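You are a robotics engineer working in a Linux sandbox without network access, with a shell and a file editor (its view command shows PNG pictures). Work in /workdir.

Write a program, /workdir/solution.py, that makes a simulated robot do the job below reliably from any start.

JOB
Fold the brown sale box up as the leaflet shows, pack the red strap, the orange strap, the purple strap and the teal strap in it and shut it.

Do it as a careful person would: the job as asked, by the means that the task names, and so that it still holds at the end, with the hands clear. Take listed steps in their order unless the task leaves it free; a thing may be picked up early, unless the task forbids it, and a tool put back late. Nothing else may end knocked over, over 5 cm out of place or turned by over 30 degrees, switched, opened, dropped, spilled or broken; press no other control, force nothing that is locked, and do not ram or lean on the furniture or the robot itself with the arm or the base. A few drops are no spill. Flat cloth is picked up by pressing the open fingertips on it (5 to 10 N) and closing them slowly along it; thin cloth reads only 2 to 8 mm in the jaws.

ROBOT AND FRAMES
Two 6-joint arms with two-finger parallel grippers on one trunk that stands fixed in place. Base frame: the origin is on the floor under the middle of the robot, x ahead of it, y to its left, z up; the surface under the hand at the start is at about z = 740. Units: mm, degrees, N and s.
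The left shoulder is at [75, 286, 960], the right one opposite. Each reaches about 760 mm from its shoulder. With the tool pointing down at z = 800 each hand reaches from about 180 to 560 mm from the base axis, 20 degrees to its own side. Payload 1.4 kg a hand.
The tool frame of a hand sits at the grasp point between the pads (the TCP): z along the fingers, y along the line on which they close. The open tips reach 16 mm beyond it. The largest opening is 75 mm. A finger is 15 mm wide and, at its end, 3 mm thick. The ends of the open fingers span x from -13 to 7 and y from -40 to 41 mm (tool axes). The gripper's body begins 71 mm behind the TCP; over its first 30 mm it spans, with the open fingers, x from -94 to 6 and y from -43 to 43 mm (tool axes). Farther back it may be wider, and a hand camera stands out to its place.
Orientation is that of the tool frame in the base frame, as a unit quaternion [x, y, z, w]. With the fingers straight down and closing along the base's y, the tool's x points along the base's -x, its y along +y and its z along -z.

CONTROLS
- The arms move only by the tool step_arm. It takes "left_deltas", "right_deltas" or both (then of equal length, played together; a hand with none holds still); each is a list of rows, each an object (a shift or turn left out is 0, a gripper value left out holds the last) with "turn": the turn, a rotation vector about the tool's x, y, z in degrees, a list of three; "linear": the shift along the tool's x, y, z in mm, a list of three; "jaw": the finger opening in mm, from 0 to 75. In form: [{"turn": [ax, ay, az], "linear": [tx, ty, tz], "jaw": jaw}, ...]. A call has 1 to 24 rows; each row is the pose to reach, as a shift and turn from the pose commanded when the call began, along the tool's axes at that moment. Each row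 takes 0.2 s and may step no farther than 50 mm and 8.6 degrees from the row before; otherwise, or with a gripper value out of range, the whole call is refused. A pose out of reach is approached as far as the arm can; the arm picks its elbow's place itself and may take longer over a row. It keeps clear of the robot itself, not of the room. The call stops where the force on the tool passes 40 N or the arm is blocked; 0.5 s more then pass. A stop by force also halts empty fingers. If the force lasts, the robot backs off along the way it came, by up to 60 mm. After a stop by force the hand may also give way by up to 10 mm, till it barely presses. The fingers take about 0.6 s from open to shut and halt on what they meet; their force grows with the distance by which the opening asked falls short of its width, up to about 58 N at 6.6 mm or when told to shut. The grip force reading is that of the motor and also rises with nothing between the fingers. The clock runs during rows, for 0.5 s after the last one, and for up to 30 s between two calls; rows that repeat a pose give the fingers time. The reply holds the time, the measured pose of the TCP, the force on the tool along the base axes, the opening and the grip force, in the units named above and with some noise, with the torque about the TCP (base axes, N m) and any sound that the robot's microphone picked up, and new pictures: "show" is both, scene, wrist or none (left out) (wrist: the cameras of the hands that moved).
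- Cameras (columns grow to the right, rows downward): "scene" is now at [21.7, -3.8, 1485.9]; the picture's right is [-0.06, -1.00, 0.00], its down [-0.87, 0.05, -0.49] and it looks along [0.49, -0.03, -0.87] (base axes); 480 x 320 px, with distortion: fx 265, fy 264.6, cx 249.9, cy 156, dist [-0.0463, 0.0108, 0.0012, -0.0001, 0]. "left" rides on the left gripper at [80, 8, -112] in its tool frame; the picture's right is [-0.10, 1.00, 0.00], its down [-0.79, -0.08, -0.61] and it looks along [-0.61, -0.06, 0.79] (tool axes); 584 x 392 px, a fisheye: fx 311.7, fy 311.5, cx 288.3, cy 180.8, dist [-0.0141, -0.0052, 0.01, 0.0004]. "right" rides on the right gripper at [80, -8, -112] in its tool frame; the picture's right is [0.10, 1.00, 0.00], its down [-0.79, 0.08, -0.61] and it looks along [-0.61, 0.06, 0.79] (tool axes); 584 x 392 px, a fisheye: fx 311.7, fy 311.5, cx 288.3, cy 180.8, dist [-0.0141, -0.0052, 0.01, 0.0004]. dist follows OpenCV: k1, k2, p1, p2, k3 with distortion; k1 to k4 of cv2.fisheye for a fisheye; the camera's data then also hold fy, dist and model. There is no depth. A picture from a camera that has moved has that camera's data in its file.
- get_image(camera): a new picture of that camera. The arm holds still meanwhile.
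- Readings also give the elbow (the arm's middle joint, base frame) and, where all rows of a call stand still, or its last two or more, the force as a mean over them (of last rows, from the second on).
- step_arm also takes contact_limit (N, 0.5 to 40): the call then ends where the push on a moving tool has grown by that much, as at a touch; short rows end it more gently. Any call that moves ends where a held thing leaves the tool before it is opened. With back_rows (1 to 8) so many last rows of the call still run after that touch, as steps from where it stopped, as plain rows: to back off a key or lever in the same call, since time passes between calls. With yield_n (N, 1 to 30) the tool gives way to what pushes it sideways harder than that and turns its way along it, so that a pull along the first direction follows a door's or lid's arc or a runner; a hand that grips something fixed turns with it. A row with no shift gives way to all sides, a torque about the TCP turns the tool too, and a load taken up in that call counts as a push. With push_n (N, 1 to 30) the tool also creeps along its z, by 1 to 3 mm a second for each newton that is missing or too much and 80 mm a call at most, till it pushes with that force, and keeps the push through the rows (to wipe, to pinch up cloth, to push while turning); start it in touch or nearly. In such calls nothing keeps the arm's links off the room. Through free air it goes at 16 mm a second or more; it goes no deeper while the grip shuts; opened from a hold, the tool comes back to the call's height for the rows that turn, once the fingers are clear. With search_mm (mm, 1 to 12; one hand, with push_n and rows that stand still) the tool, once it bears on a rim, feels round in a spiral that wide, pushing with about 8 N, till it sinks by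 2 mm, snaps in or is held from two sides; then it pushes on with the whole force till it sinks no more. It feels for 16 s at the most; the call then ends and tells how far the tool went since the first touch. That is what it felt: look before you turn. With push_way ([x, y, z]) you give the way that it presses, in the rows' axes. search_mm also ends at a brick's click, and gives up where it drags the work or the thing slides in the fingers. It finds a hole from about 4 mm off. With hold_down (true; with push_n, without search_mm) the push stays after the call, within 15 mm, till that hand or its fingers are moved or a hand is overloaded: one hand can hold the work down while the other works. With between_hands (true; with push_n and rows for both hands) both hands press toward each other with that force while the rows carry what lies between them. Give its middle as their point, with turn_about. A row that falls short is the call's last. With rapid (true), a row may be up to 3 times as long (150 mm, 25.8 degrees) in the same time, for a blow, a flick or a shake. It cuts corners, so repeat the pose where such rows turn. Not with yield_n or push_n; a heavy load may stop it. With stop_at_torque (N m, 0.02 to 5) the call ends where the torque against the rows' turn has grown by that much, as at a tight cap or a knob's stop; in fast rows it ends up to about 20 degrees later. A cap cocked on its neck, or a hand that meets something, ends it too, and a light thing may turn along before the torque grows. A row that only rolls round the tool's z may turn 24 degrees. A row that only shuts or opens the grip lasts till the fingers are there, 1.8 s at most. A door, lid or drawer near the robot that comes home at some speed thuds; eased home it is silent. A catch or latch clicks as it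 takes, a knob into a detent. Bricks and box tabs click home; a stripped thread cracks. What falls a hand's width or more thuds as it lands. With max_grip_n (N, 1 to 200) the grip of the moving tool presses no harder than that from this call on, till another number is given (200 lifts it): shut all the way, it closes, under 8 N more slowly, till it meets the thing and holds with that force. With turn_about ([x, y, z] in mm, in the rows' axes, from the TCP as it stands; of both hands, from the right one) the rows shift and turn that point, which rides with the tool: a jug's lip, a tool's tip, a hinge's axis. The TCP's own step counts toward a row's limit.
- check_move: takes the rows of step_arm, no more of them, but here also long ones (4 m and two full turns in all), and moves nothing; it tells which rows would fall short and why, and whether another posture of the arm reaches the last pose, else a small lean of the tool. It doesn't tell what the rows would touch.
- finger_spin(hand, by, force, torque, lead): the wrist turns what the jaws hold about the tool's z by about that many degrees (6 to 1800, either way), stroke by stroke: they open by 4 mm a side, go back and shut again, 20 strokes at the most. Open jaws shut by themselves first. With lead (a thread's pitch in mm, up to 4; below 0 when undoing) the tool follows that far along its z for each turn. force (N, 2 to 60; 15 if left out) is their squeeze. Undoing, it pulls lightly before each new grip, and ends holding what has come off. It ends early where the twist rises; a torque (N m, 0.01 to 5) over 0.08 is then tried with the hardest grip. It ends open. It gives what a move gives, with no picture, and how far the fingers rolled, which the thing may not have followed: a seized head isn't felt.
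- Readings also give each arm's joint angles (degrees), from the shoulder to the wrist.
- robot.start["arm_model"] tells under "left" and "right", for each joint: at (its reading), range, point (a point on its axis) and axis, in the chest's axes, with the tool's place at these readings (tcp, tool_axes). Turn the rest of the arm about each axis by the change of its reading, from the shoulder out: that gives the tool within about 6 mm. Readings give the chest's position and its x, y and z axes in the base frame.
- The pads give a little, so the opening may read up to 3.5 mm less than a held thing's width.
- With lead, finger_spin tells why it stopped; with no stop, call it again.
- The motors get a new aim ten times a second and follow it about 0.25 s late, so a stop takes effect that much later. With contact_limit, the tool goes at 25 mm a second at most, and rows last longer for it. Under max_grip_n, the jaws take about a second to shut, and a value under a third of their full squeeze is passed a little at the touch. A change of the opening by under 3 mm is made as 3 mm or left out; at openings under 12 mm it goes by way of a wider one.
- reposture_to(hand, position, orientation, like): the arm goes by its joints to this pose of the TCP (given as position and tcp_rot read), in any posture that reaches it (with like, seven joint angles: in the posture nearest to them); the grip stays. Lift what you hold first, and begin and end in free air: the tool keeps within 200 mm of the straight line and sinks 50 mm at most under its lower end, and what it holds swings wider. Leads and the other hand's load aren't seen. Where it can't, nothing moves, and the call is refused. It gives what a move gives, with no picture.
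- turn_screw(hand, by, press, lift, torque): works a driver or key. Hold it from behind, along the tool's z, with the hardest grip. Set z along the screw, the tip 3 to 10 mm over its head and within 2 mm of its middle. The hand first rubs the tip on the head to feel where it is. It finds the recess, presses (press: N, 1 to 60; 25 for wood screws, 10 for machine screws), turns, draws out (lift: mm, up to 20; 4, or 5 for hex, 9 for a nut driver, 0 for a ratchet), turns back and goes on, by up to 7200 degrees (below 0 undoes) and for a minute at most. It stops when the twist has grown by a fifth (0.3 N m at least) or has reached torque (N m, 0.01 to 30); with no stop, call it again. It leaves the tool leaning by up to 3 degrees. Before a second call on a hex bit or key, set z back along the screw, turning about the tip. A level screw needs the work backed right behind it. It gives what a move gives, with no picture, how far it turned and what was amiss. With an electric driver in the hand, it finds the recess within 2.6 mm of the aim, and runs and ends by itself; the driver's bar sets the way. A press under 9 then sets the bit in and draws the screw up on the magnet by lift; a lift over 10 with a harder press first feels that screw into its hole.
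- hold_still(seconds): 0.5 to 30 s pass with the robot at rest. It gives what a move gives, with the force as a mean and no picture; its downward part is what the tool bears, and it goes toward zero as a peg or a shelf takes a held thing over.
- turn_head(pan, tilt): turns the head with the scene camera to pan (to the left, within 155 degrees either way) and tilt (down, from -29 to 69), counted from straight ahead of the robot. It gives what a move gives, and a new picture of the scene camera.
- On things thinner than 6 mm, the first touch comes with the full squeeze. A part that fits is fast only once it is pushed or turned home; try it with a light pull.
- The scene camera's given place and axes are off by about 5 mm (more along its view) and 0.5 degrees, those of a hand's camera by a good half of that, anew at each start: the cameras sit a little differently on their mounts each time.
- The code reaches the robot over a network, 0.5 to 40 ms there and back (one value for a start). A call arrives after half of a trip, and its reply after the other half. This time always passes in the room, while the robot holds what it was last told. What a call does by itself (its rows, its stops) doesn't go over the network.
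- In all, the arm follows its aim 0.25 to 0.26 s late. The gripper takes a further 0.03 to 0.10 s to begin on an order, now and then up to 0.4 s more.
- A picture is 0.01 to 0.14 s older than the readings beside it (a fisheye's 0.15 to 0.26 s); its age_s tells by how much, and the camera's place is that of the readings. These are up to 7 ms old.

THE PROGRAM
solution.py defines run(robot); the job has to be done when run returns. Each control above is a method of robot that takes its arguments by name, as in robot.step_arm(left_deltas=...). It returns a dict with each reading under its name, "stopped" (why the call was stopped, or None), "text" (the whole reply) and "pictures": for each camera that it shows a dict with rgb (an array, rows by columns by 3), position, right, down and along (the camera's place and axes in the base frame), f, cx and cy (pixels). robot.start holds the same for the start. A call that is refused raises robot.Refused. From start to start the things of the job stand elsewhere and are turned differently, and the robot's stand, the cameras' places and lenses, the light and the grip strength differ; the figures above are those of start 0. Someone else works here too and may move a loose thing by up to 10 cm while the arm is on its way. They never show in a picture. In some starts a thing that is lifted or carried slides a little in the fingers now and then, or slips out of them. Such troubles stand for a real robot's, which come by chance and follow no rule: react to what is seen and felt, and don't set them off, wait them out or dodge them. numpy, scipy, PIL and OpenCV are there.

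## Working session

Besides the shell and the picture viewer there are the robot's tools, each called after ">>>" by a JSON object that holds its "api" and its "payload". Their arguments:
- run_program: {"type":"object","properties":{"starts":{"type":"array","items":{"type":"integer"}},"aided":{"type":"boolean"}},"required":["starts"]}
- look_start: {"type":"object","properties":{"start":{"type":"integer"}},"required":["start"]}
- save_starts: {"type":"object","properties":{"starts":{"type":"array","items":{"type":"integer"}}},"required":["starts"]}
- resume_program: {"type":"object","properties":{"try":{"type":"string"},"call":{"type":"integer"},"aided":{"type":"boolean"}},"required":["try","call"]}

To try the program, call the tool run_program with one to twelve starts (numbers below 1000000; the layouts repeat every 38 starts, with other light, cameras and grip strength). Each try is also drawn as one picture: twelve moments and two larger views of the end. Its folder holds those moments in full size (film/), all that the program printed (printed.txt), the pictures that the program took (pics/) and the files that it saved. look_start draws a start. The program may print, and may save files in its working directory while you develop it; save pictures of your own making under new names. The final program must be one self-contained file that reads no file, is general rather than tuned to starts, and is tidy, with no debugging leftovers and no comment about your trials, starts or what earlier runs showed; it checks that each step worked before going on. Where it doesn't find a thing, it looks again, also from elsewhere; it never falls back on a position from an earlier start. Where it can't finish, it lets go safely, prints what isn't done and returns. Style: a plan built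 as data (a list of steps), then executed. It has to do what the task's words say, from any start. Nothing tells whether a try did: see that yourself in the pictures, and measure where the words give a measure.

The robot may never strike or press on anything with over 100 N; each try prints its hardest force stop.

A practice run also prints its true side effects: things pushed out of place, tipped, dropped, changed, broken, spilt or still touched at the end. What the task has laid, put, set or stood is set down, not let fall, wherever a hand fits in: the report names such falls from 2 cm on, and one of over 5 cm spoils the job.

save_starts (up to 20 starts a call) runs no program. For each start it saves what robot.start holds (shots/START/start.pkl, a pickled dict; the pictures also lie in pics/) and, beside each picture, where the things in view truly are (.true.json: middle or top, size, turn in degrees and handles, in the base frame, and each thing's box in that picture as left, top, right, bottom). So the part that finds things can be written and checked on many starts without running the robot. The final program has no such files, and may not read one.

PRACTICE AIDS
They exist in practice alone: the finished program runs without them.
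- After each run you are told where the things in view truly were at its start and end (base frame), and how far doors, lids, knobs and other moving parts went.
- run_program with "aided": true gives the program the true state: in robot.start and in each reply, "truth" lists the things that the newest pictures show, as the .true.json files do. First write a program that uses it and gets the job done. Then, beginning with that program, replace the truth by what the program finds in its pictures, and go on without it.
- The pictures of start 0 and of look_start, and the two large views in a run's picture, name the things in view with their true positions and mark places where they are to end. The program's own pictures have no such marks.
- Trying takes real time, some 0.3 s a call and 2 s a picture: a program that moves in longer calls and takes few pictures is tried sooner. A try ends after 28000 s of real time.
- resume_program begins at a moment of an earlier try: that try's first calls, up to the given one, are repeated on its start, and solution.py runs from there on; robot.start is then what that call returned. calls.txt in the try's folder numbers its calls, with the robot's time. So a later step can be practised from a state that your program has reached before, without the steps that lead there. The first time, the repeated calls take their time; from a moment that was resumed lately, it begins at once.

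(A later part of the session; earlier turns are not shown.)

```bash
cd /workdir && wc -l src/*.py && cat src/h_ops.py
```

```text
  104 src/a_math.py
   43 src/b_kin.py
   80 src/c_model.py
  109 src/d_view.py
  234 src/e_world.py
  188 src/f_hand.py
  124 src/g_job.py
  648 src/h_ops.py
   54 src/i_plan.py
   89 src/x_dev.py
 1673 total


def find_everything(job):
    """Finds the box, the table's edge and the straps, and has each hand learn its errors by the box."""
    world = job.world
    job.robot.turn_head(pan=0, tilt=60)
    job.edge, job.end, job.bare = world.bare_table(job.survey())
    job.work = vec(max(397, job.edge + 85), min(-90 * world.mirror, job.end - 475 - 75 * world.mirror), 0)
    for colour in STRAPS:
        job.strap(colour)
    for hand, side in ((job.left, 1), (job.right, -1)):
        centre = (apply(inv(TABLE) @ world.box(), (0, 75 + 110 * side * world.mirror, 0)) + (360, 110 * side, 0)) / 2
        views = []
        for shift, R in (((-30, 20 * side, 140), tool(0)), ((-20, -20 * side, 100), tool(-80 * side, -60 * side, 15)),
                         ((0, 0, 100), tool(40 * side, -30 * side, 20))):
            job.alone(hand).travel(Aim(centre + shift, R, 75), TABLE)
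            views.append(hand.view())
        world.calibrate_mount(views)
        if sum(world.update(view) for view in views) < 2:
            raise Trouble(f'the {hand.name} hand does not see the box where the head saw it')


def strap_aim(spot, body, tilt, jaw, up=0, speed=200):
    """The fingers round a strap that lies at this spot, or so much above it."""
    R = tool(body, body, tilt)
    return Aim(spot + (12 + up) * Z + 6 * R[:, 2] + (lowest_corner(R) - 1) * R[:, 0], R, jaw, speed=speed)


def strap_path(spot, body, tilt):
    return [strap_aim(spot, body, tilt, 75, up) for up in (65, 0)]


def sight(job, hand, colour, above):
    """Brings the hand to the aim that above() gives for a strap's place; returns that place as the hand sees it."""
    for _ in range(4):
        spot = job.strap(colour)
        job.alone(hand).travel(above(spot), TABLE)
        view = hand.view()
        job.world.age(hand.name, hand.q)
        seen, _ = job.world.find_strap(view, colour), job.straps.pop(colour)
        if seen is not None:
            job.straps[colour] = seen
            if np.linalg.norm(seen - spot) < 25:
                return seen
    raise Trouble(f'the {colour} strap is not where it was')


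def drag_nearer(job, hand, colour):
    """Draws a strap that lies too far off to be gripped toward the shoulder, with the fingertips on its top."""
    out = unit(hand.from_shoulder(job.strap(colour), TABLE) * (1, 1, 0))
    top = lambda spot, tilt, up=0, back=0, jaw=20, **options: Aim(
        spot + (STRAP_HEIGHT + up) * Z - (6 + back) * out, tool(bearing(out), bearing(out), tilt), jaw, **options)
    tilt = hand.choose((39, 46, 53), lambda tilt: [top(job.strap(colour), tilt, up) for up in (0, 50)], TABLE)
    spot = sight(job, hand, colour, lambda spot: top(spot, tilt, 50, 20, 75))
    hand.go(top(spot, tilt, 10), within=TABLE)
    hand.settle(2)
    hand.go(top(spot, tilt, speed=30), top(spot, tilt, push=-7 * Z), top(spot, tilt, 0, 70, push=-7 * Z - 3 * out, speed=50),
            top(spot, tilt, 0, 70), top(spot, tilt, 50, 70), within=TABLE, rest=0)
    job.straps[colour] = spot - 70 * out
    sight(job, hand, colour, lambda spot: top(spot, tilt, 50, 20, 75))


def pick(job, hand, colour, tilt):
    """Takes a strap by its rim, with the tool leaning outward by tilt."""
    seen = sight(job, hand, colour, lambda spot: strap_aim(spot, hand.outward(spot, TABLE), tilt, 75, 65))
    body = hand.outward(seen, TABLE)
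    hand.go(strap_aim(seen, body, tilt, 75, 24), within=TABLE)
    hand.settle(2)
    del job.straps[colour]
    hand.go(strap_aim(seen, body, tilt, 75, speed=60), strap_aim(seen, body, tilt, 0), within=TABLE, rest=7, max_grip_n=20)
    hand.go(strap_aim(seen, body, tilt, 0, 15, speed=80), within=TABLE, rest=1)
    hand.carries = (colour, tilt, seen)
    check_grip(hand)


def check_grip(hand):
    if not 1.5 * STRAP_RADIUS < hand.width < 2.3 * STRAP_RADIUS:
        colour, hand.carries = hand.carries[0], None
        raise Trouble(f'the {colour} strap is not in the fingers')


def carry(hand, spot, body, within=None):
    hand.travel(strap_aim(spot, body, hand.carries[1], 0, 62), within)
    check_grip(hand)


def set_down(hand, spot, body, within=None):
    """Lowers the strap that the hand carries onto the spot, and lets go of it there."""
    tilt = hand.carries[1]
    hand.go(strap_aim(spot, body, tilt, 0, 28, speed=120), within=within)
    hand.settle(2)
    check_grip(hand)
    hand.go(strap_aim(spot, body, tilt, 0, speed=60), within=within, rest=2)
    hand.carries, jaw = None, hand.width + 11
    hand.go(strap_aim(spot, body, tilt, jaw), within=within)
    hand.go(strap_aim(spot, body, tilt, jaw, 20, speed=80), strap_aim(spot, body, tilt, jaw, 65), within=within)


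def clearance(job, points):
    """How far points on the table are from all that the blank sweeps on its way to the work place,
    and from where the fingers need room there."""
    world, least = job.world, np.inf
    blank = [((-SIDE_EDGE, -INNER), (SIDE_EDGE, 290)), ((-SIDE, -INNER_EDGE), (SIDE, FLAP_EDGE))]
    fingers = [((-25, -260), (45, 0)), ((-25, 0), (25, FLAP_EDGE + 30)), ((-150, 200), (150, 250)), ((-155, -55), (155, -5))]
    for part in np.linspace(0, 1, 9):
        local = apply(inv(world.box(world.x[:3] + part * (job.work - world.x[:3]))) @ TABLE, points)[..., :2]
        for low, high in blank + fingers * int(part):
            least = np.minimum(least, np.linalg.norm(local - np.clip(local, low, high), axis=-1))
    return least


def free_spot(job, hand, colour):
    """Bare table near a strap, within easy reach and clear of the work and of the other straps."""
    distance = lambda spot: np.linalg.norm(GRID[..., :2] - spot[:2], axis=2)
    others = np.min([distance(job.strap(other)) for other in STRAPS if other != colour], 0)
    own = job.strap(colour)
    bare = np.maximum(job.bare, np.where(distance(own) < 100, np.minimum(job.bare + 90, 45), 0))
    cost = distance(own) + 20 * sum(np.maximum(0, short) for short in (
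        60 - clearance(job, GRID), 90 - others, 50 - bare, job.edge + 60 - GRID[..., 0],
        np.abs(GRID[..., 1]) - 400, GRID[..., 1] + 85 - job.end, np.abs(distance(hand.chain.points[0]) - 370) - 120))
    return GRID[np.unravel_index(cost.argmin(), cost.shape)]


def make_room(job):
    """Moves aside each strap that lies in the way of the folding, or too far off to be packed from there."""
    for colour in STRAPS:
        for _ in range(4):
            put_back(job)
            spot = job.strap(colour)
            hand = job.nearest(spot)
            path = lambda spot, tilt: strap_path(spot, hand.outward(spot, TABLE), tilt)
            if clearance(job, spot) > STRAP_RADIUS + 15 and hand.room(path(spot, 16), TABLE) > 5:
                break
            if hand.room(path(spot, 39), TABLE) < 15:
                drag_nearer(job, hand, colour)
                continue
            target = free_spot(job, hand, colour)
            if np.linalg.norm(target - spot) < 15:
                break
            tilt = hand.choose((0, 8, 16, 24, 32, 39), lambda t: path(spot, t) + path(target, t), TABLE)
            pick(job, hand, colour, tilt)
            carry(hand, target, hand.outward(target, TABLE), TABLE)
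            set_down(hand, target, hand.outward(target, TABLE), TABLE)
            seen = job.world.find_strap(hand.view(), colour)
            if seen is None:
                raise Trouble(f'the {colour} strap is not where it was put')
            job.straps[colour] = seen


def put_back(job):
    """Sets a strap that is still in a hand down where it was taken from."""
    for hand in job.hands:
        if hand.carries:
            spot = hand.carries[2]
            carry(hand, spot, hand.outward(spot, TABLE), TABLE)
            set_down(hand, spot, hand.outward(spot, TABLE), TABLE)


def is_square(job, shift, turn):
    off = job.world.x[:3] - job.work
    return np.linalg.norm(off[:2]) < shift and abs(np.degrees(off[2])) < turn


def square_up(job):
    """Slides the box to where both arms reach all round it, with a fingertip of each hand pressed on it."""
    world = job.world
    for _ in range(5):
        if is_square(job, 12, 3):
            return
        on_table = lambda p, x=None: apply(inv(TABLE) @ world.box(x), p)
        on_lid = [(x, y, CARD) for y in (255, 225, 195) for x in (0, 40)]
        places = {job.hand(FRONT_END): (0, -30, CARD),
                  job.hand(LID_END): next((p for p in on_lid if on_table(p)[0] > job.edge + 35), on_lid[-1])}
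        tools = {}
        for hand, place in places.items():
            ends = [on_table(place), on_table(place, job.work)]
            body = hand.outward(np.mean(ends, 0), TABLE)
            tools[hand] = hand.choose([tool(body, body, tilt) for tilt in (0, 8, 16, 24, 32, 40)],
                                      lambda R: [Aim(p + up * Z, R, 0) for p in ends for up in (0, 70)], TABLE)
            hand.travel(Aim(ends[0] + 70 * Z, tools[hand], 0), TABLE)
            job.look(hand)
        steps = np.abs((job.work - world.x[:3]) * (1, 1, 200)).sum() / 12
        slip = np.clip(.3 * (job.work - world.x[:3]), (-10, -10, -.08), (10, 10, .08))
        poses = np.linspace(world.x[:3], job.work + slip, 3 + int(steps))
        paths = {hand: np.array([on_table(place, x) for x in poses]) for hand, place in places.items()}
        tip = lambda hand, k, up=0, **options: Aim(paths[hand][k] + up * Z, tools[hand], 0, **options)
        together = lambda aims, rest: play({hand: hand.rows(aims(hand), TABLE, rest) for hand in paths})
        together(lambda hand: [tip(hand, 0, 8, speed=100)], 3)
        together(lambda hand: [tip(hand, 0, speed=30), tip(hand, 0, push=-10 * Z)], 2)
        together(lambda hand: [tip(hand, k + 1, push=5 * unit(way) - 10 * Z)
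                               for k, way in enumerate(np.diff(paths[hand], axis=0))], 2)
        together(lambda hand: [tip(hand, -1), tip(hand, -1, 70, speed=120)], 3)
        world.x[world.BOX] = job.work
        world.loosen(12, 4)
        for hand in places:
            job.look(hand)
    raise Trouble('the box does not slide into place')


class Bender:
    """Bends a panel up with one hand.  One fingertip pins the card down inside the crease, while the
    other takes the panel by its edge.  The tool rolls about the pin to raise that other finger."""
    PRESS, GRIP = 27, 11

    def __init__(self, hand, name, along, body, roll, held=False):
        _, crease, self.way, _ = PANELS[name]
        self.hand, self.name, self.upright, self.roll, self.held = hand, name, tool(body), roll, held
        self.crease = vec(*crease, 0) + along * np.abs(np.cross(self.way, Z))
        self.length = max((vec(*corner) - crease) @ self.way[:2] for part in family(name) for corner in PANELS[part][3])
        self.finger = -int(np.sign(self.upright[:, 1] @ self.way))
        self.stand(0)

    def stand(self, rest):
        """Puts the pin as far in as the open jaws span, with the panel resting at this angle."""
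        self.inside = min(70.5 - self.length * cos(rest) - 2 * (rest > 20), 54)
        self.pin, self.radius = self.crease - self.inside * self.way + CARD * Z, min(self.inside - 14, .72 * self.length)

    def rolled(self, roll):
        return rot(np.cross(self.way, Z), roll) @ self.upright

    def above(self, height, roll=0, out=0, speed=200):
        return Aim(self.pin + height * Z + out * self.way, self.rolled(roll), 75, self.finger, speed=speed)

    def watching(self):
        """From beyond the panel's edge its angle shows best."""
        return self.hand.choose([self.above(70, out=out) for out in (55, 35, 0)], lambda aim: [aim])

    def pinned(self, roll, jaw, share=1., inward=0, **options):
        return Aim(self.pin, self.rolled(roll), jaw, self.finger, -share * self.PRESS * Z - inward * self.way, **options)

    def on_face(self, angle):
        """A place on the outside of the panel, when that stands at this angle."""
        return self.crease + CARD / 2 * Z + rot(np.cross(self.way, Z), angle) @ (self.radius * self.way - CARD / 2 * Z)

    def outer(self, angle, roll, jaw, up=0, **options):
        return Aim(self.on_face(angle) + up * Z, self.rolled(roll), jaw, -self.finger, **options)

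    def pin_at(self):
        return self.hand.tip(self.pinned(0, self.hand.width))

    def span(self, roll, angle):
        """The opening at which the outer finger holds the panel at this angle."""
        if angle < 90 + roll:
            return self.inside * cos(roll) + self.length * cos(angle - roll) + 1.4 * (sin(angle - roll) - sin(roll))
        return (self.inside * sin(angle) + 1.4 * (1 + cos(angle))) / sin(angle - roll)

    def come_down(self, rest):
        """Straddles the panel and presses the pin down; a flat panel needs the outer finger on the table."""
        self.stand(rest)
        hand, top, out = self.hand, self.length * sin(rest), 6 * (rest >= 55)
        roll = np.interp(rest, (10, 14, 20), (-4.3, -1, 0))
        hand.go(self.above(top + 9, roll, out, 80))
        hand.settle(1, 3)
        if out:
            hand.go(self.above(top - 15, roll, out, 80), rest=0)
        if rest > 8:
            hand.go(self.above(6, roll, 0, 80))
            hand.settle()
        hand.go(self.above(0, roll, 0, 30), self.pinned(roll, 75, .85), self.pinned(roll, 75), rest=1)
        if not -13 < self.pin_at()[2] - CARD < 6:
            raise Trouble('the fingertip does not bear on the card')
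        return roll

    def pry(self, rest, most):
        """Lifts a low panel by the friction on its edge; returns the roll and the angle that it ends at."""
        hand, first, flat = self.hand, self.come_down(rest), rest < 13
        span = self.inside + self.length * cos(rest) - 2
        if flat:
            hand.go(*[self.pinned(roll, 40, span=span, speed=10) for roll in (first, first + 1, 1)], max_grip_n=7)
        else:
            hand.go(self.pinned(first, span - 8, span=span), max_grip_n=self.GRIP)
        if rest < 30:
            self.inside, self.pin[:2] = hand.width + 1.5 - self.length * cos(rest), self.pin_at()[:2]
        angle = lambda roll: roll + asin(sin(rest) + (2 * flat + self.inside * sin(roll)) / self.length)
        reach = hand.choose(range(self.roll, 20, -4), lambda roll: [self.pinned(roll, 45)])
        last = max([roll for roll in range(reach + 1) if angle(roll) <= most], default=0)
        rolls = [roll for roll in (2, 4, 7, *range(10, self.roll, 5)) if roll < last] + [last]
        spans = [min(hand.width, self.span(roll, angle(roll)) - 2) for roll in rolls]
        hand.go(*[self.pinned(roll, spans[-1] - 8, inward=3, span=span, speed=30 if roll < 16 else 50)
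                  for roll, span in zip(rolls, spans)], rest=1, max_grip_n=self.GRIP)
        return last, angle(last)

    def close_over(self, roll, most):
        """Shuts the jaws on a panel that stands steep enough to slide on the finger; returns its angle."""
< truncated lines 297-355 >
...der.push_over if bender.held else bender.lay_over)(rest, most, force)
            force = min(force + 4, 27)
            job.world.expect(name, 85, 12)
            for ear in family(name)[1:]:
                job.world.expect(ear, -10, 8)
    raise Trouble(f'the {name} panel does not stay up')


def fold_side(job, name):
    bend(job, Bender(job.hold('by the lid'), name, -30, 90, roll=44, held=True), 86, 153)


def crease_top(job):
    """Bends the top of the front wall, so that it gives first later on and a fingertip gets under the inner wall."""
    bend(job, Bender(job.alone(job.hand(FRONT_END)), 'top', -25, 0, roll=40), 12, 56)


def crease_on_lid(job, name, along, body, wanted, most):
    bend(job, Bender(job.alone(job.hand(LID_END)), name, along, body, roll=44), wanted, most)


def tuck_ear(job, side, end):
    """Turns an ear in: one finger swings it square, then the other takes it round against the side wall."""
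    mark = '+' if side > 0 else '-'
    name, most = ('back ear' if end == LID_END else 'front ear') + mark, 164
    hand = job.hold('by the front' if end == LID_END else 'by the lid')
    lean = max(0, 42 / np.tan(np.radians(job.world.angles()['side' + mark])))

    def aim(R, out, along, z, jaw, finger, speed):
        tip = vec(side * (SIDE + out), end * (EAR + along), z) - (6.5 - lowest_corner(R)) * R[:, 0]
        return Aim(tip, R, jaw, finger * side * int(np.sign(R[0, 1])), speed=speed)

    def swing(R, a, z=10, speed=70):
        out = np.interp(a, (0, 30), (lean, 0)) - 44 * sin(a) + 1.4 * cos(a)
        return aim(R, out, 44 * cos(a) + 1.4 * sin(a), z, 65, 1, speed)

    def squeeze(R, a, z=28, speed=70, along=None):
        wall = np.interp(a, (135, 155), (lean, 1))
        out = wall - 46 * sin(a) + np.interp(a, (45, 90, 135), (5.5, 2, -1.4))
        jaw = (wall + np.interp(a, (30, 80, 130, 150), (7, 16, 16, 1.5)) - out) / abs(R[0, 1])
        return aim(R, out, along or 46 * cos(a) + 1.4 * sin(a), z, jaw, -1, speed)

    R = hand.choose([tool(end * body, -end * 90, tilt) for tilt in (0, 10, 20, 30) for body in (85, 78, 71, 64)],
                    lambda R: [swing(R, -35, 70), swing(R, 95), squeeze(R, 20), squeeze(R, most), squeeze(R, 60, 70)])
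    hand.travel(swing(R, -30, 70, 200))
    job.doubt(name)
    for _ in range(4):
        job.look(hand)
        rest = job.angle(name)
        if rest >= 76:
            return
        job.world.expect(name, 65, 35)
        if rest < 35:
            first = min(rest, -15) - 14 - .7 * (90 - abs(bearing(-R[:, 0]))) * (side * end < 0)
            hand.go(swing(R, first, 70, 200), rest=2)
            hand.go(swing(R, first, 10, 100), *[swing(R, a) for a in np.linspace(first, 98, 12)[1:]], rest=1)
            hand.go(swing(R, 65, 15, 100), swing(R, 35, 25, 100), aim(R, -20, 66, 28, 65, 1, 150), rest=0)
        else:
            hand.go(squeeze(R, 20, 70, 200, 66), rest=2)
        hand.go(squeeze(R, 20, 28, 150, 66), *[squeeze(R, a) for a in np.linspace(20, most, 16)], rest=4, max_grip_n=25)
        hand.go(*[squeeze(R, a) for a in (145, 130, 110, 85, 65)], squeeze(R, 65, 70, 150))
        most = min(most + 8, 172)
        job.world.expect('side' + mark, 86, 4)
        for ear in family('side' + mark)[1:]:
            job.world.expect(ear, 80 if ear == name else job.world.angles()[ear], 20 if ear == name else 2)
    raise Trouble(f'the {name} does not stay in')


def nudge_panel(job, hand, name, place, way, past):
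    """Pushes an upright panel with shut fingers, till it is so far past this place; returns its angle."""
    aim = lambda R, on, up=0, speed=200: Aim(place + (on - 4.4) * way + up * Z, R, 0, speed=speed)
    R = hand.choose([tool(90 * abs(way[0]), hand.outward(place), tilt) for tilt in (0, 8, 16, 24, 32)],
                    lambda R: [aim(R, -18, 40), aim(R, past)])
    hand.travel(aim(R, -18, 40))
    hand.go(aim(R, -18, 0, 100), aim(R, past, 0, 40), rest=2)
    hand.go(aim(R, -10, 0, 40), aim(R, -10, 40, 150))
    job.world.expect(name, 86, 6)
    job.look(hand)
    return job.angle(name)


def true_up(job, side):
    """Sets a side wall upright, so that its front ear lies level under the top of the front wall, and
    takes that ear back if it has gone in too far to lie against the wall."""
    hand, mark = job.hold('by the lid'), '+' if side > 0 else '-'
    if job.world.angles()['front ear' + mark] > 96:
        nudge_panel(job, hand, 'front ear' + mark, vec(side * (SIDE - 42), -EAR, 38), -Y, 6)
    if nudge_panel(job, hand, 'side' + mark, vec(side * SIDE, -30, 40), -side * X, 4) < 80:
        raise Trouble('the side wall leans outward')


def behind_front(z, gap, tilt, inward=0, down=0, out=0, speed=40):
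    """One fingertip on the outside of the front wall, and the other so far in from it."""
    return Aim((0, -FRONT - CARD / 2 - out, z), tool(0, 90, tilt), gap / cos(tilt), -1, (0, inward, -down), speed=speed)


def before_front(y, z, inward=0, down=0, speed=70):
    return Aim((0, y, z), tool(0, 90, 45), 0, 1, (0, inward, -down), speed=speed)


def on_front(z, jaw=0, **options):
    """The fingers round the doubled front wall, or on its top."""
    return Aim((0, -83 + 1.5 * (z > 50), z), tool(0), jaw, **options)


def raise_front(hand, rest):
    """Swings the front wall upright: from under the inner wall's edge, or by its face if it stands up already.
    Then the tip pushes just above the creases, so that the top's crease gives before the inner wall's."""
    if rest < 28:
        radius = lambda a: np.interp(a, (0, 30), (90, 84))
        hand.go(before_front(-208, 8))
        hand.settle()
        hand.go(before_front(-200, 3), before_front(-180, 3), *[
            before_front(-FRONT - radius(a) * cos(a), 1.4 + radius(max(a, 30)) * sin(a))
            for a in (8, 15, 25, 40, 55, 70, 85, 97)], rest=1)
        for inside, z, inward, down in ((-6, 61, 0, 0), (2, 61, 3, 2), (8, 58, 6, 6), (14, 53, 7, 8)):
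            hand.go(before_front(inside - FRONT, z, inward, down, 40), rest=1)
        hand.go(before_front(2 - FRONT, 75, 2), rest=0)
    else:
        hand.go(behind_front(12, 53, 45, out=70, speed=100), *[
            behind_front(38 * sin(a), min(53, 98 - .7 * a), 45, a / 25, out=38 * cos(a), speed=70)
            for a in (20, 35, 50, 65, 80, 90)], rest=1)


def wipe_over(hand):
    """Wipes the top and the inner wall down over the ears with one finger, while the other backs the front wall."""
    for inside, z, tilt, clear, push in ((17, 81, 45, 14, (3.3, -2)), (25, 75, 45, 10, (3, -3.5)), (30, 68, 40, 7, (2, -4.3)),
                                         (34, 59, 30, 5, (.8, -5)), (35, 50, 21, 3, (0, -5)), (34, 41, 13, 1.4, (0, -5)),
                                         (32, 28, 6, 1.4, (0, -5)), (25, 16, 0, 1.4, (0, -4))):
        hand.go(Aim((0, inside - FRONT, z), tool(0, 90, tilt), (inside + clear) / cos(tilt), 1, (0, *push), speed=40),
                rest=2, max_grip_n=25)
    if hand.tip(behind_front(15, 24, 0))[2] > 27:
        raise Trouble('the inner wall does not go down')


def catch_tabs(hand):
    """Squeezes the inner wall against the front wall, and eases it down till its tabs catch in their slots."""
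    hand.clicks = 0
    for squeeze in (45, 50, 58):
        hand.go(behind_front(15, 0, 0), rest=10, max_grip_n=squeeze)
        for ease in (15, 7):
            hand.go(on_front(15), rest=5, max_grip_n=ease)
        hand.go(on_front(8, push=-10 * Z, speed=15))
        if hand.clicks:
            break
    hand.go(on_front(9, 30), max_grip_n=25)
    hand.go(on_front(75, 30), on_front(90, 75))


def roll_front(job):
    """Rolls the front wall over the ears, and presses on its top till the tabs of the inner wall click home."""
    world, hand = job.world, job.hold('from behind')
    hand.travel(before_front(-212, 50, speed=200))
    job.look(hand)
    rest = job.angle('front')
    if rest < 82:
        raise_front(hand, rest)
        for name, angle in dict(front=50, top=45, inner=50).items():
            world.expect(name, angle, 25)
        wipe_over(hand)
        catch_tabs(hand)
    else:
        hand.travel(on_front(90, 75))
    for name in ('top', 'inner', 'side+', 'side-', 'front ear+', 'front ear-'):
        world.expect(name, 90, 1.5)
    world.expect('front', 70, 25)
    job.look(hand)
    if job.angle('front') < 82:
        for name in ('top', 'inner'):
            world.expect(name, 50, 25)
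        raise Trouble('the front wall has sprung back')
    for force in (23, 27, 30):
        hand.go(on_front(70), rest=5)
        hand.settle()
        hand.go(on_front(53, speed=40), on_front(53, push=-force * Z))
        stands = hand.tip(on_front(53))[2] > 40
        hand.go(on_front(53), on_front(90, speed=100), rest=1)
        if not stands:
            world.expect('front', 50, 25)
            raise Trouble('the front wall does not stand')
        if hand.clicks:
            return
    raise Trouble('the tabs of the inner wall did not click home')


def behind_lid(angle, x=0, up=135, out=0, body=0, roll=0, jaw=0, push=(0, 0, 0), speed=100):
    """A fingertip on the outside of the lid, which has swung by this angle: first with the back wall,
    then on its own."""
    T = placed(dict(back=min(angle, 90), lid=max(angle - 90, 0)))['lid']
    R = rot(-X, np.interp(angle, (35, 90, 170), (62, 48, 45))) @ rot(-Y, roll) @ tool(body)
    return Aim(apply(T, (x, LID + up, -out)), R, jaw, -1 if body > -45 else 1, push, speed=speed)


def get_under_lid(job, hand):
    low = job.angle('back') - 8
    hand.travel(Aim((0, 330, 110), behind_lid(0).R, 0))
    hand.go(Aim((0, 320, min(behind_lid(low).tip[2], 110)), behind_lid(0).R, 0, speed=100), rest=1)
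    return np.linspace(low, 85, 6)


def raise_back(job):
    """Lifts the lid off the table by a wing, then pushes the back wall upright from behind."""
    world, hand = job.world, job.hold('by the base')

    def at_wing(angle, jaw, up=0, wide=0, speed=100):
        R = tool(-90, 90, np.interp(angle, (0, 68), (-15, 10)))
        return Aim(apply(placed(dict(back=angle))['lid'], (.5 - WING - wide / 2, 240, 24)) + (12 - up) * R[:, 2],
                   R, jaw + wide, speed=speed)

    wide = (WING_EDGE - WING) * cos(world.angles()['wing-'])
    if job.angle('back') < 10:
        hand.travel(at_wing(0, 30, 60, wide, 200))
        job.look(hand)
        hand.go(at_wing(0, 30, 0, wide))
        hand.go(at_wing(0, 0, speed=30), rest=7, max_grip_n=15)
        for _ in range(3):
            if hand.width > 7:
                hand.wait(5)
        world.expect('back', 17, 8)
        world.expect('wing-', 55, 8)
        hand.go(*[at_wing(angle, 0) for angle in np.linspace(0, 68, 7)[1:]], rest=8)
        hand.go(*[at_wing(angle, 0) for angle in (55, 41, 28)], at_wing(28, 30, 0, wide, 50))
        hand.go(at_wing(28, 30, 70, wide))
        job.look(hand)
        if job.angle('back') < 10:
            raise Trouble('the lid has not come off the table')
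    angles = get_under_lid(job, hand)
    world.expect('back', 38, 12)
    hand.go(*[behind_lid(angle) for angle in (*angles, 100)], rest=20)
    hand.go(*[behind_lid(angle) for angle in (80, 60, 40, 28)], Aim((0, 330, 110), behind_lid(0).R, 0))
    job.survey()
    if job.angle('back') < 25:
        raise Trouble('the back wall has not been up')


def pack(job, colour):
    """Lays a strap flat in a free corner of the box."""
    world = job.world
    hand = next((hand for hand in job.hands if hand.carries), None) or job.nearest(job.strap(colour))
    end = LID_END if hand is job.hand(LID_END) else FRONT_END
    corners = [vec(30 * side, 30 * row * end, CARD) for row in (1, -1) for side in (1, -1)]
    corner = next(c for c in corners if all(np.linalg.norm(c - taken) > 1 for taken in job.packed.values()))
    body = -45 * end
    if not hand.carries:
        spot = apply(inv(world.box()) @ TABLE, job.strap(colour))
        pick(job, hand, colour, hand.choose((0, 8, 16, 24, 30), lambda tilt: strap_path(
            spot, hand.outward(spot), tilt) + strap_path(corner, body, tilt)))
    carry(hand, corner, body)
    job.look(hand)
    set_down(hand, corner, body)
    seen = world.find_strap(job.look(hand), colour)
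    if seen is None or np.linalg.norm(apply(inv(world.box()) @ TABLE, seen) - corner) > 18:
        raise Trouble(f'the {colour} strap does not lie in its corner')
    job.packed[colour] = corner


def astride_lid(angle, x, roll=32, **options):
    """One fingertip on the lid, and the other, as the tool rolls, past its near edge and below it."""
    return behind_lid(angle, x, 120, body=-90, roll=roll, jaw=62, **options)


def lid_lags(hand, angle, aim):
    """Goes to an aim that puts the lid at this angle; returns how far short of that the lid has stopped."""
    hand.go(aim)
    return (hand.tip(aim) - aim.tip) @ (0, sin(angle), -cos(angle))


def tuck_wing(job, hand):
    """Swings the lid over, while the hand's second finger bends the springy near wing in past the side wall."""
    hand.go(*[behind_lid(angle) for angle in get_under_lid(job, hand)], behind_lid(90, -20, 130, body=-40),
            behind_lid(95, -40, 125, body=-90), astride_lid(105, -52, 10), astride_lid(115, -52))
    job.world.expect('back', 65, 25)
    job.world.expect('lid', 40, 30)
    for x in (-22, -18, -14):
        pushing = lambda angle, **options: astride_lid(angle, x, push=4 * X, **options)
        hand.go(astride_lid(115, -38, push=2 * X, speed=50), pushing(115, speed=50))
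        if all(lid_lags(hand, angle, pushing(angle)) < 10 for angle in (128, 137, 145, 152)):
            hand.go(astride_lid(152, -32), astride_lid(152, -32, -5), astride_lid(152, 26, -5), rest=0)
            return
        hand.go(pushing(128), pushing(115), astride_lid(115, -52))
    raise Trouble('the wing does not go in')


def shut(job):
    """Brings the lid down.  The flap slides in along the fingers that hold the rim; the near wing, which
    presses against its side wall, keeps the lid shut."""
    world, hand = job.world, job.hold('by the rim')
    on_lid = lambda angle, **options: astride_lid(angle, 26, 0, **options)
    if job.angle('lid') < 52:
        tuck_wing(job, hand)
    else:
        hand.travel(on_lid(job.angle('lid') + 80))
    for name, angle, spread in (('back', 90, 8), ('lid', 70, 20), ('wing-', 88, 2)):
        world.expect(name, angle, spread)
    hand.go(on_lid(152), on_lid(162), on_lid(168))
    if lid_lags(hand, 173, on_lid(173)) > 19:
        raise Trouble('the flap does not go in')
    rim = HOLDS['by the rim'][2]
    hand.other.go(Aim((0, -86, 54), rim, 75, speed=30), Aim((0, -93, 56), rim, 75, speed=15),
                  Aim((0, -130, 75), rim, 75), rest=0)
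    hand.go(on_lid(177), on_lid(181), on_lid(181, push=-8 * Z), rest=20)
    hand.go(on_lid(181), on_lid(181, out=10, speed=30), on_lid(181, out=40), rest=0)
    world.expect('lid', 88, 8)
    job.survey()
    if job.angle('back') < 84 or job.angle('back') + job.angle('lid') < 175:
        raise Trouble('the lid has sprung open')
```

```bash
cd /workdir && cat src/g_job.py src/i_plan.py src/x_dev.py; cat mk.sh sh.sh lg.sh
```

```text
LID_END, FRONT_END = 1, -1
STRAPS = ('red', 'orange', 'purple', 'teal')

# Ways to hold the box down: the end whose hand does it, the place, the tool, the opening, the force.
HOLDS = {'by the front': (FRONT_END, (0, -121, CARD), tool(90, 90, 38), 75, 12),
         'by the lid': (LID_END, (0, 150, CARD), tool(-90, -90, 35), 75, 15),
         'from behind': (LID_END, (0, 28, CARD), tool(-90, -90, 40), 75, 20),
         'by the base': (FRONT_END, (0, -30, CARD), tool(90, 90, 25), 60, 18),
         'by the rim': (FRONT_END, (0, -85, 52), tool(90, 90, 48), 75, 18)}


class Job:
    """The two hands and what they know of the table."""

    def __init__(self, robot):
        self.robot, self.world = robot, World(robot.start)
        self.left, self.right = self.hands = [Hand(robot, self.world, name) for name in HANDS]
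        self.left.other, self.right.other = self.right, self.left
        self.found, self.seen, self.edge, self.end, self.bare, self.work = False, None, None, None, None, None
        self.straps, self.packed = {}, {}

    def hand(self, end):
        return self.left if end * self.world.mirror > 0 else self.right

    def aside(self, hand, x, y):
        side = 1 if hand is self.left else -1
        hand.travel(Aim((x, side * y, 240), tool(-side * 20), 0 if hand.carries else 75), TABLE)

    def park(self, hand):
        if hand.post != 'parked':
            self.aside(hand, 240, 340)
            hand.post = 'parked'

    def alone(self, hand):
        self.park(hand.other)
        return hand

    def hold(self, how):
        """Has one hand hold the box down; returns the other."""
        end, place, R, jaw, force = HOLDS[how]
        hand, place = self.hand(end), vec(*place)
        if hand.post != how:
            self.alone(hand).travel(Aim(place + 70 * Z, R, jaw))
            self.look(hand)
            hand.go(Aim(place + 6 * Z, R, jaw, speed=100))
            hand.settle(1.5)
            press = Aim(place, R, jaw, push=-force * Z)
            hand.go(Aim(place, R, jaw, speed=30), press, rest=1)
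            if not -13 < hand.tip(press)[2] - place[2] < 6:
                raise Trouble(f'the hand does not bear on the box {how}')
            hand.post = how
        return hand.other

    def views(self):
        """The table from the head, with the arms out of the way, and then from each hand."""
        for hand in self.hands:
            self.park(hand)
        yield Picture(self.robot.get_image(camera='scene')['pictures']['scene'])
        for hand in self.hands:
            for place in ((300, 340), (400, 280), (380, 100)):
                self.aside(hand, *place)
                yield hand.view()
            self.park(hand)

    def survey(self):
        """Finds the box, wherever it is now; returns the view that shows it."""
        for view in self.views():
            self.seen = view
            self.world.loosen()
            if self.found and self.world.update(view):
                return view
            yaw = np.degrees(self.world.x[2])
            self.world.search_box(view, yaw + np.arange(-45, 46, 3) if self.found else np.arange(0, 360, 4))
            if self.world.update(view):
                self.found = True
                return view
        raise Trouble('the box is nowhere to be seen')

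    def look(self, hand):
        """Checks the box and its creases in a picture from this hand."""
        view = self.seen = hand.view()
        for shift, turn in ((2, 1), (10, 4)):
            self.world.loosen(shift, turn)
            if self.world.update(view):
                return view
        raise Trouble('the box is not where it was')

    def angle(self, name):
        """The angle of a crease in the last view, also if that is far from what was expected."""
        if name in self.world.unsure():
            self.world.expect(name, 50, 35)
            self.world.update(self.seen)
        if name in self.world.unsure():
            raise Trouble(f'the {name} panel does not show')
        return self.world.angles()[name]

    def doubt(self, name):
        """Has the next picture measure a crease anew, if that has been bent before."""
        angle = self.world.angles()[name]
        if angle > 12:
            self.world.expect(name, angle, 20)

    def strap(self, colour):
        """Where a strap was last seen; it is looked for if that is not known."""
        if colour not in self.straps:
            spots = (self.world.find_strap(view, colour) for view in self.views())
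            spot = next((spot for spot in spots if spot is not None), None)
            if spot is None:
                raise Trouble(f'the {colour} strap is nowhere to be seen')
            self.straps[colour] = spot
        return self.straps[colour]

    def nearest(self, spot):
        return self.left if spot[1] > 0 else self.right

    def let_go(self):
        """Takes both hands off the box; a strap stays in its hand."""
        for hand in sorted(self.hands, key=lambda hand: hand.post in HOLDS):
            if not hand.carries and hand.jaw < hand.width + 3:
                hand.jaw = min(hand.width + 15, 75)
                hand.wait(3)
            self.park(hand)


Step = namedtuple('Step', 'text action arguments', defaults=[()])

PLAN = [
    Step('find the box and the straps', find_everything),
    Step('move the straps out of the way', make_room),
    Step('slide the blank within reach', square_up),
    Step('fold the far side up', fold_side, ('side+',)),
    Step('fold the near side up', fold_side, ('side-',)),
    Step('crease the top of the front wall', crease_top),
    Step('turn the far back ear in', tuck_ear, (1, LID_END)),
    Step('turn the near back ear in', tuck_ear, (-1, LID_END)),
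    Step('turn the far front ear in', tuck_ear, (1, FRONT_END)),
    Step('turn the near front ear in', tuck_ear, (-1, FRONT_END)),
    Step('set the near side upright', true_up, (-1,)),
    Step('set the far side upright', true_up, (1,)),
    Step('roll the front wall over the ears and lock it', roll_front),
    Step('crease the flap', crease_on_lid, ('flap', 0, 0, 85, 168)),
    Step('crease the far wing', crease_on_lid, ('wing+', 225, -90, 87, 168)),
    Step('crease the near wing', crease_on_lid, ('wing-', 225, -90, 38, 92)),
    Step('fold the back wall up', raise_back),
    *[Step(f'pack the {colour} strap', pack, (colour,)) for colour in STRAPS],
    Step('shut the lid', shut)]
TRIES = 4


def carry_out(job, step):
    """Does a step, which checks itself; after trouble the hands let go and the box is found anew."""
    for attempt in range(TRIES):
        try:
            if attempt:
                job.let_go()
                job.survey()
                if step.action not in (find_everything, make_room, square_up, raise_back, pack, shut) \
                        and not is_square(job, 25, 8):
                    make_room(job)
                    square_up(job)
            step.action(job, *step.arguments)
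            return True
        except (Trouble, job.robot.Refused) as trouble:
            print(f'Trouble in "{step.text}": {trouble}')
    return False


def run(robot):
    job = Job(robot)
    done = next((k for k, step in enumerate(PLAN) if not carry_out(job, step)), len(PLAN))
    for finish in (put_back, Job.let_go):
        try:
            finish(job)
        except (Trouble, robot.Refused) as trouble:
            print(f'Trouble in letting go: {trouble}')
    print('Not done: ' + '; '.join(step.text for step in PLAN[done:]) if PLAN[done:] else 'The box is packed and shut.')

import pickle,copy
np.set_printoptions(precision=1,suppress=True,linewidth=200)
TN={'left side':'side-','right side':'side+','left front ear':'front ear-','right front ear':'front ear+','left back ear':'back ear-','right back ear':'back ear+','front wall':'front','wall top':'top','inner wall':'inner','back wall':'back','lid':'lid','left lid wing':'wing-','right lid wing':'wing+','lid flap':'flap'}
SH=dict(zip(TN.values(),'S- S+ FE- FE+ BE- BE+ F T I B L W- W+ FL'.split()))
LOG=open('log.txt','w'); VERB=[0]
def note(*a): print(*a,file=LOG,flush=True)
class Spy:
    def __init__(s,robot):
        s.r=robot; s.start=robot.start; s.Refused=robot.Refused; s.raw={}; s.box=None; s.n=0; s.t=0; s.shown={}; s.things={}; s.mirror=1; s.see(robot.start)
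    @property
    def ang(s): return {(k if s.mirror>0 else k.translate({43:45,45:43})):v for k,v in s.raw.items()}
    def see(s,r):
        s.t=r.get('time_s',s.t)
        for t in r.get('truth',[]):
            n=t['name'][15:]
            if t['name']=='brown sale box':
                s.box=t
                if s.n==0: s.mirror=1 if abs(t['yaw'])<90 else -1
            elif n in TN and 'now' in t: s.raw[TN[n]]=t['now']
            elif t['name'].endswith(' strap') and 'centre' in t: s.things[t['name'][:-6]]=t
        for l in r.get('text','').split('\n'):
            if any(w in l for w in ('reach','heard')): note('   !!',l.replace('out of reach, approached as far as the arm can','OOR')[:130])
        if r.get('stopped'): note('   !! stop',s.n,r['stopped'][:75],*['%s %s F%s'%(h[0],r[h+'_position'],r[h+'_force']) for h in HANDS if h in r['stopped'] and 'held' not in r['stopped']])
    def __getattr__(s,k):
        def f(**kw):
            s.n+=1; r=getattr(s.r,k)(**kw); s.see(r); s.last=r; return r
        return f
    def news(s):
        ch={k:v for k,v in s.ang.items() if abs(v-s.shown.get(k,0))>1.4}; s.shown.update(ch)
        return ' '.join('%s %.0f'%(SH[k],v) for k,v in ch.items())+(' tilt%d'%s.box['tilt'] if s.box and s.box['tilt'] else '')
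    def truth(s):
        b=s.box; return vec(*b['centre'][:2],wrap(b['yaw']+(s.mirror<0)*180)) if b else np.zeros(3)
SPY=[None]; VIEWS=[]; OFF=[np.zeros(3)]
def boxerr(w): return w.x[:3]*(1,1,57.3)-SPY[0].truth()
_update=World.update
def update(w,view):
    S=SPY[0]; uns=w.unsure(); pre={k:copy.deepcopy(v) for k,v in w.__dict__.items() if k!='chain'}; shares=[]; fit=w.fit
    def spyfit(v,x): o=fit(v,x); shares.append(o[2]); return o
    w.fit=spyfit; ok=_update(w,view); del w.fit
    a=w.angles(); T=S.ang; e=boxerr(w)
    VIEWS.append(dict(pre=pre,view={k:(v if k!='data' else {**v,'rgb':None}) for k,v in view.__dict__.items() if k in('data','hand','q','jaw','on_tool','pose')},png=cv2.imencode('.jpg',np.asarray(view.data['rgb'])[...,::-1],[1,98,cv2.IMWRITE_JPEG_SAMPLING_FACTOR,cv2.IMWRITE_JPEG_SAMPLING_FACTOR_444])[1],own=np.packbits(view.own),ang=T,box=S.truth(),x=w.x.copy()))
    bad=[k for k in a if k in T and abs(a[k]-T[k])>5 and k not in w.unsure() and k not in uns]
    note('  v%d %s %s%s box %s err %s'%(len(VIEWS)-1,(view.hand or 's')[0],'/'.join('%.2f'%x for x in shares),'' if ok else ' FAIL',w.x[:3]*(1,1,57.3),e),' '.join('%s %s(%.0f)'%(SH[k],'?' if k in w.unsure() else '%.0f'%a[k],T.get(k,-99)) for k in uns),'| off:'*bool(bad),' '.join('%s %.0f(%.0f)'%(SH[k],a[k],T[k]) for k in bad))
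    if ok: OFF[0]=e
    S.news(); return ok
World.update=update
_find=World.find_strap
def find_strap(w,view,colour):
    p=_find(w,view,colour); t=SPY[0].things.get(colour); note('  strap',colour,(view.hand or 's')[0],p if p is None else p[:2],t and (t['centre'],t['tilt'])); return p
World.find_strap=find_strap
_go=Hand.go
def go_(h,*aims,**k):
    _go(h,*aims,**k); S=SPY[0]; w=h.world; nw=S.news(); d=OFF[0]-boxerr(w)
    if nw or VERB[0] or aims[-1].push.any():
        a=copy.copy(aims[-1]); a.point=a.point*(1,0,1)+Y*np.sign(a.point[1])*h.width/2; W=h.frame(k.get('within'))
        note('    %d %s d%s F%s w%.0f g%.0f %s%s'%(S.n,h.name[0],h.tip(a,k.get('within'))-a.tip,(W[:3,:3].T@h.force).round(0),h.width,S.last.get(h.name+'_grasp_force',0),'box%+.0f%+.0f%+.0f° '%tuple(d) if np.abs(d).max()>2 else '',nw))
Hand.go=go_
def snapshot(job,k):
    S=job.robot
    st=dict(k=k,start={k:S.start[k] for k in ('arm_model','chest axes','chest position')},w={k:v for k,v in job.world.__dict__.items() if k!='chain'},spy={k:getattr(S,k) for k in ('n','raw','box','things','mirror')},off=OFF[0],
        job={k:v for k,v in job.__dict__.items() if k not in('robot','world','left','right','hands','seen')})
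    st['job']['bare']=None if job.bare is None else np.minimum(job.bare,255).astype(np.uint8)
    for h in job.hands: st[h.name]={k:v for k,v in h.__dict__.items() if k not in('robot','world','chain','other')}
    pickle.dump(st,open('s%02d.pkl'%k,'wb'))
def restore(robot):
    if STATE: robot.start.update({k:v for k,v in STATE['start'].items() if k not in robot.start})
    S=SPY[0]=Spy(robot)
    if STATE: rd=Hand.read; Hand.read=lambda h,r:h.__dict__.update(STATE[h.name])
    job=Job(S)
    if STATE:
        Hand.read=rd; S.__dict__.update(STATE['spy']); job.world.__dict__.update(STATE['w']); job.__dict__.update(STATE['job']); OFF[0]=STATE['off']
        if job.bare is not None: job.bare=job.bare.astype(float)
        for h in job.hands: h.__dict__.update(STATE[h.name])
    return job
_print=print
def print(*a,**k):
    _print(*a,**k)
    if 'file' not in k: note(*a)
def steps(job,first,last):
    S=job.robot
    for k in range(first,min(last+1,len(PLAN))):
        snapshot(job,k); note('== %d %s | call %d t%.0f'%(k,PLAN[k].text,S.n,S.t),'edge %s end %s work %s'%(job.edge,job.end,job.work) if k==1 else '')
        if not carry_out(job,PLAN[k]): print('FAILED',k,PLAN[k].text); return False
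    snapshot(job,k+1); note('== %d | call %d t%.0f'%(k+1,S.n,S.t)); return True
def run(robot):
    job=restore(robot)
    try: go(job,STATE['k'] if STATE else 0)
    finally: pickle.dump((job.robot.start['arm_model'],job.robot.start['chest axes'],job.robot.start['chest position'],VIEWS),open('views.pkl','wb'))
#!/bin/bash
# mk.sh LAST_STEP [state.pkl] : dev build (e.py appended if EXP=1)
cd /workdir
cat src/[a-i]_*.py > lib.py
cat lib.py src/x_dev.py > solution.py
if [ -n "$2" ]; then python3 - "$2" >> solution.py <<'P'
import sys,base64,zlib,pickle
print("import base64,zlib\nSTATE=pickle.loads(zlib.decompress(base64.b64decode(%r)))"%base64.b64encode(zlib.compress(open(sys.argv[1],'rb').read())))
print('resume at call',pickle.load(open(sys.argv[1],'rb'))['spy']['n'],file=sys.stderr)
P
else echo "STATE=None" >> solution.py; fi
echo "TRIES=${TRIES:-4}; VERB[0]=${VERB:-0}" >> solution.py
echo "def go(job,k): steps(job,k,$1)" >> solution.py
if [ -n "$EXP" ]; then cat e.py >> solution.py; fi
python3 -m py_compile solution.py; date
#!/bin/bash
# sh.sh [RUN] [FIRST LAST]: condensed log
d=$(ls -d /workdir/runs/${1:-}* | tail -1)
awk -v a="${2:-0}" -v b="${3:-${2:-99}}" '/^== /{k=$2} k>=a&&k<=b' $d/log.txt | grep -E '==|[SFTIBLEW][+-]? -?[0-9?]|!!|Troub|FAIL|strap' | sed 's/box \[[^]]*\]//; s/\[ */[/g; s/  */ /g; s/\. / /g; s/\.\]/]/g' | cut -c1-150
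#!/bin/bash
# lg.sh RUN FIRST [LAST] : log of these steps
awk -v a="$2" -v b="${3:-$2}" '/^== /{k=$2} k>=a&&k<=b' /workdir/runs/$1*/log.txt | sed 's/\[ */[/g; s/  */ /g; s/\. / /g; s/\.\]/]/g' | cut -c1-150
```

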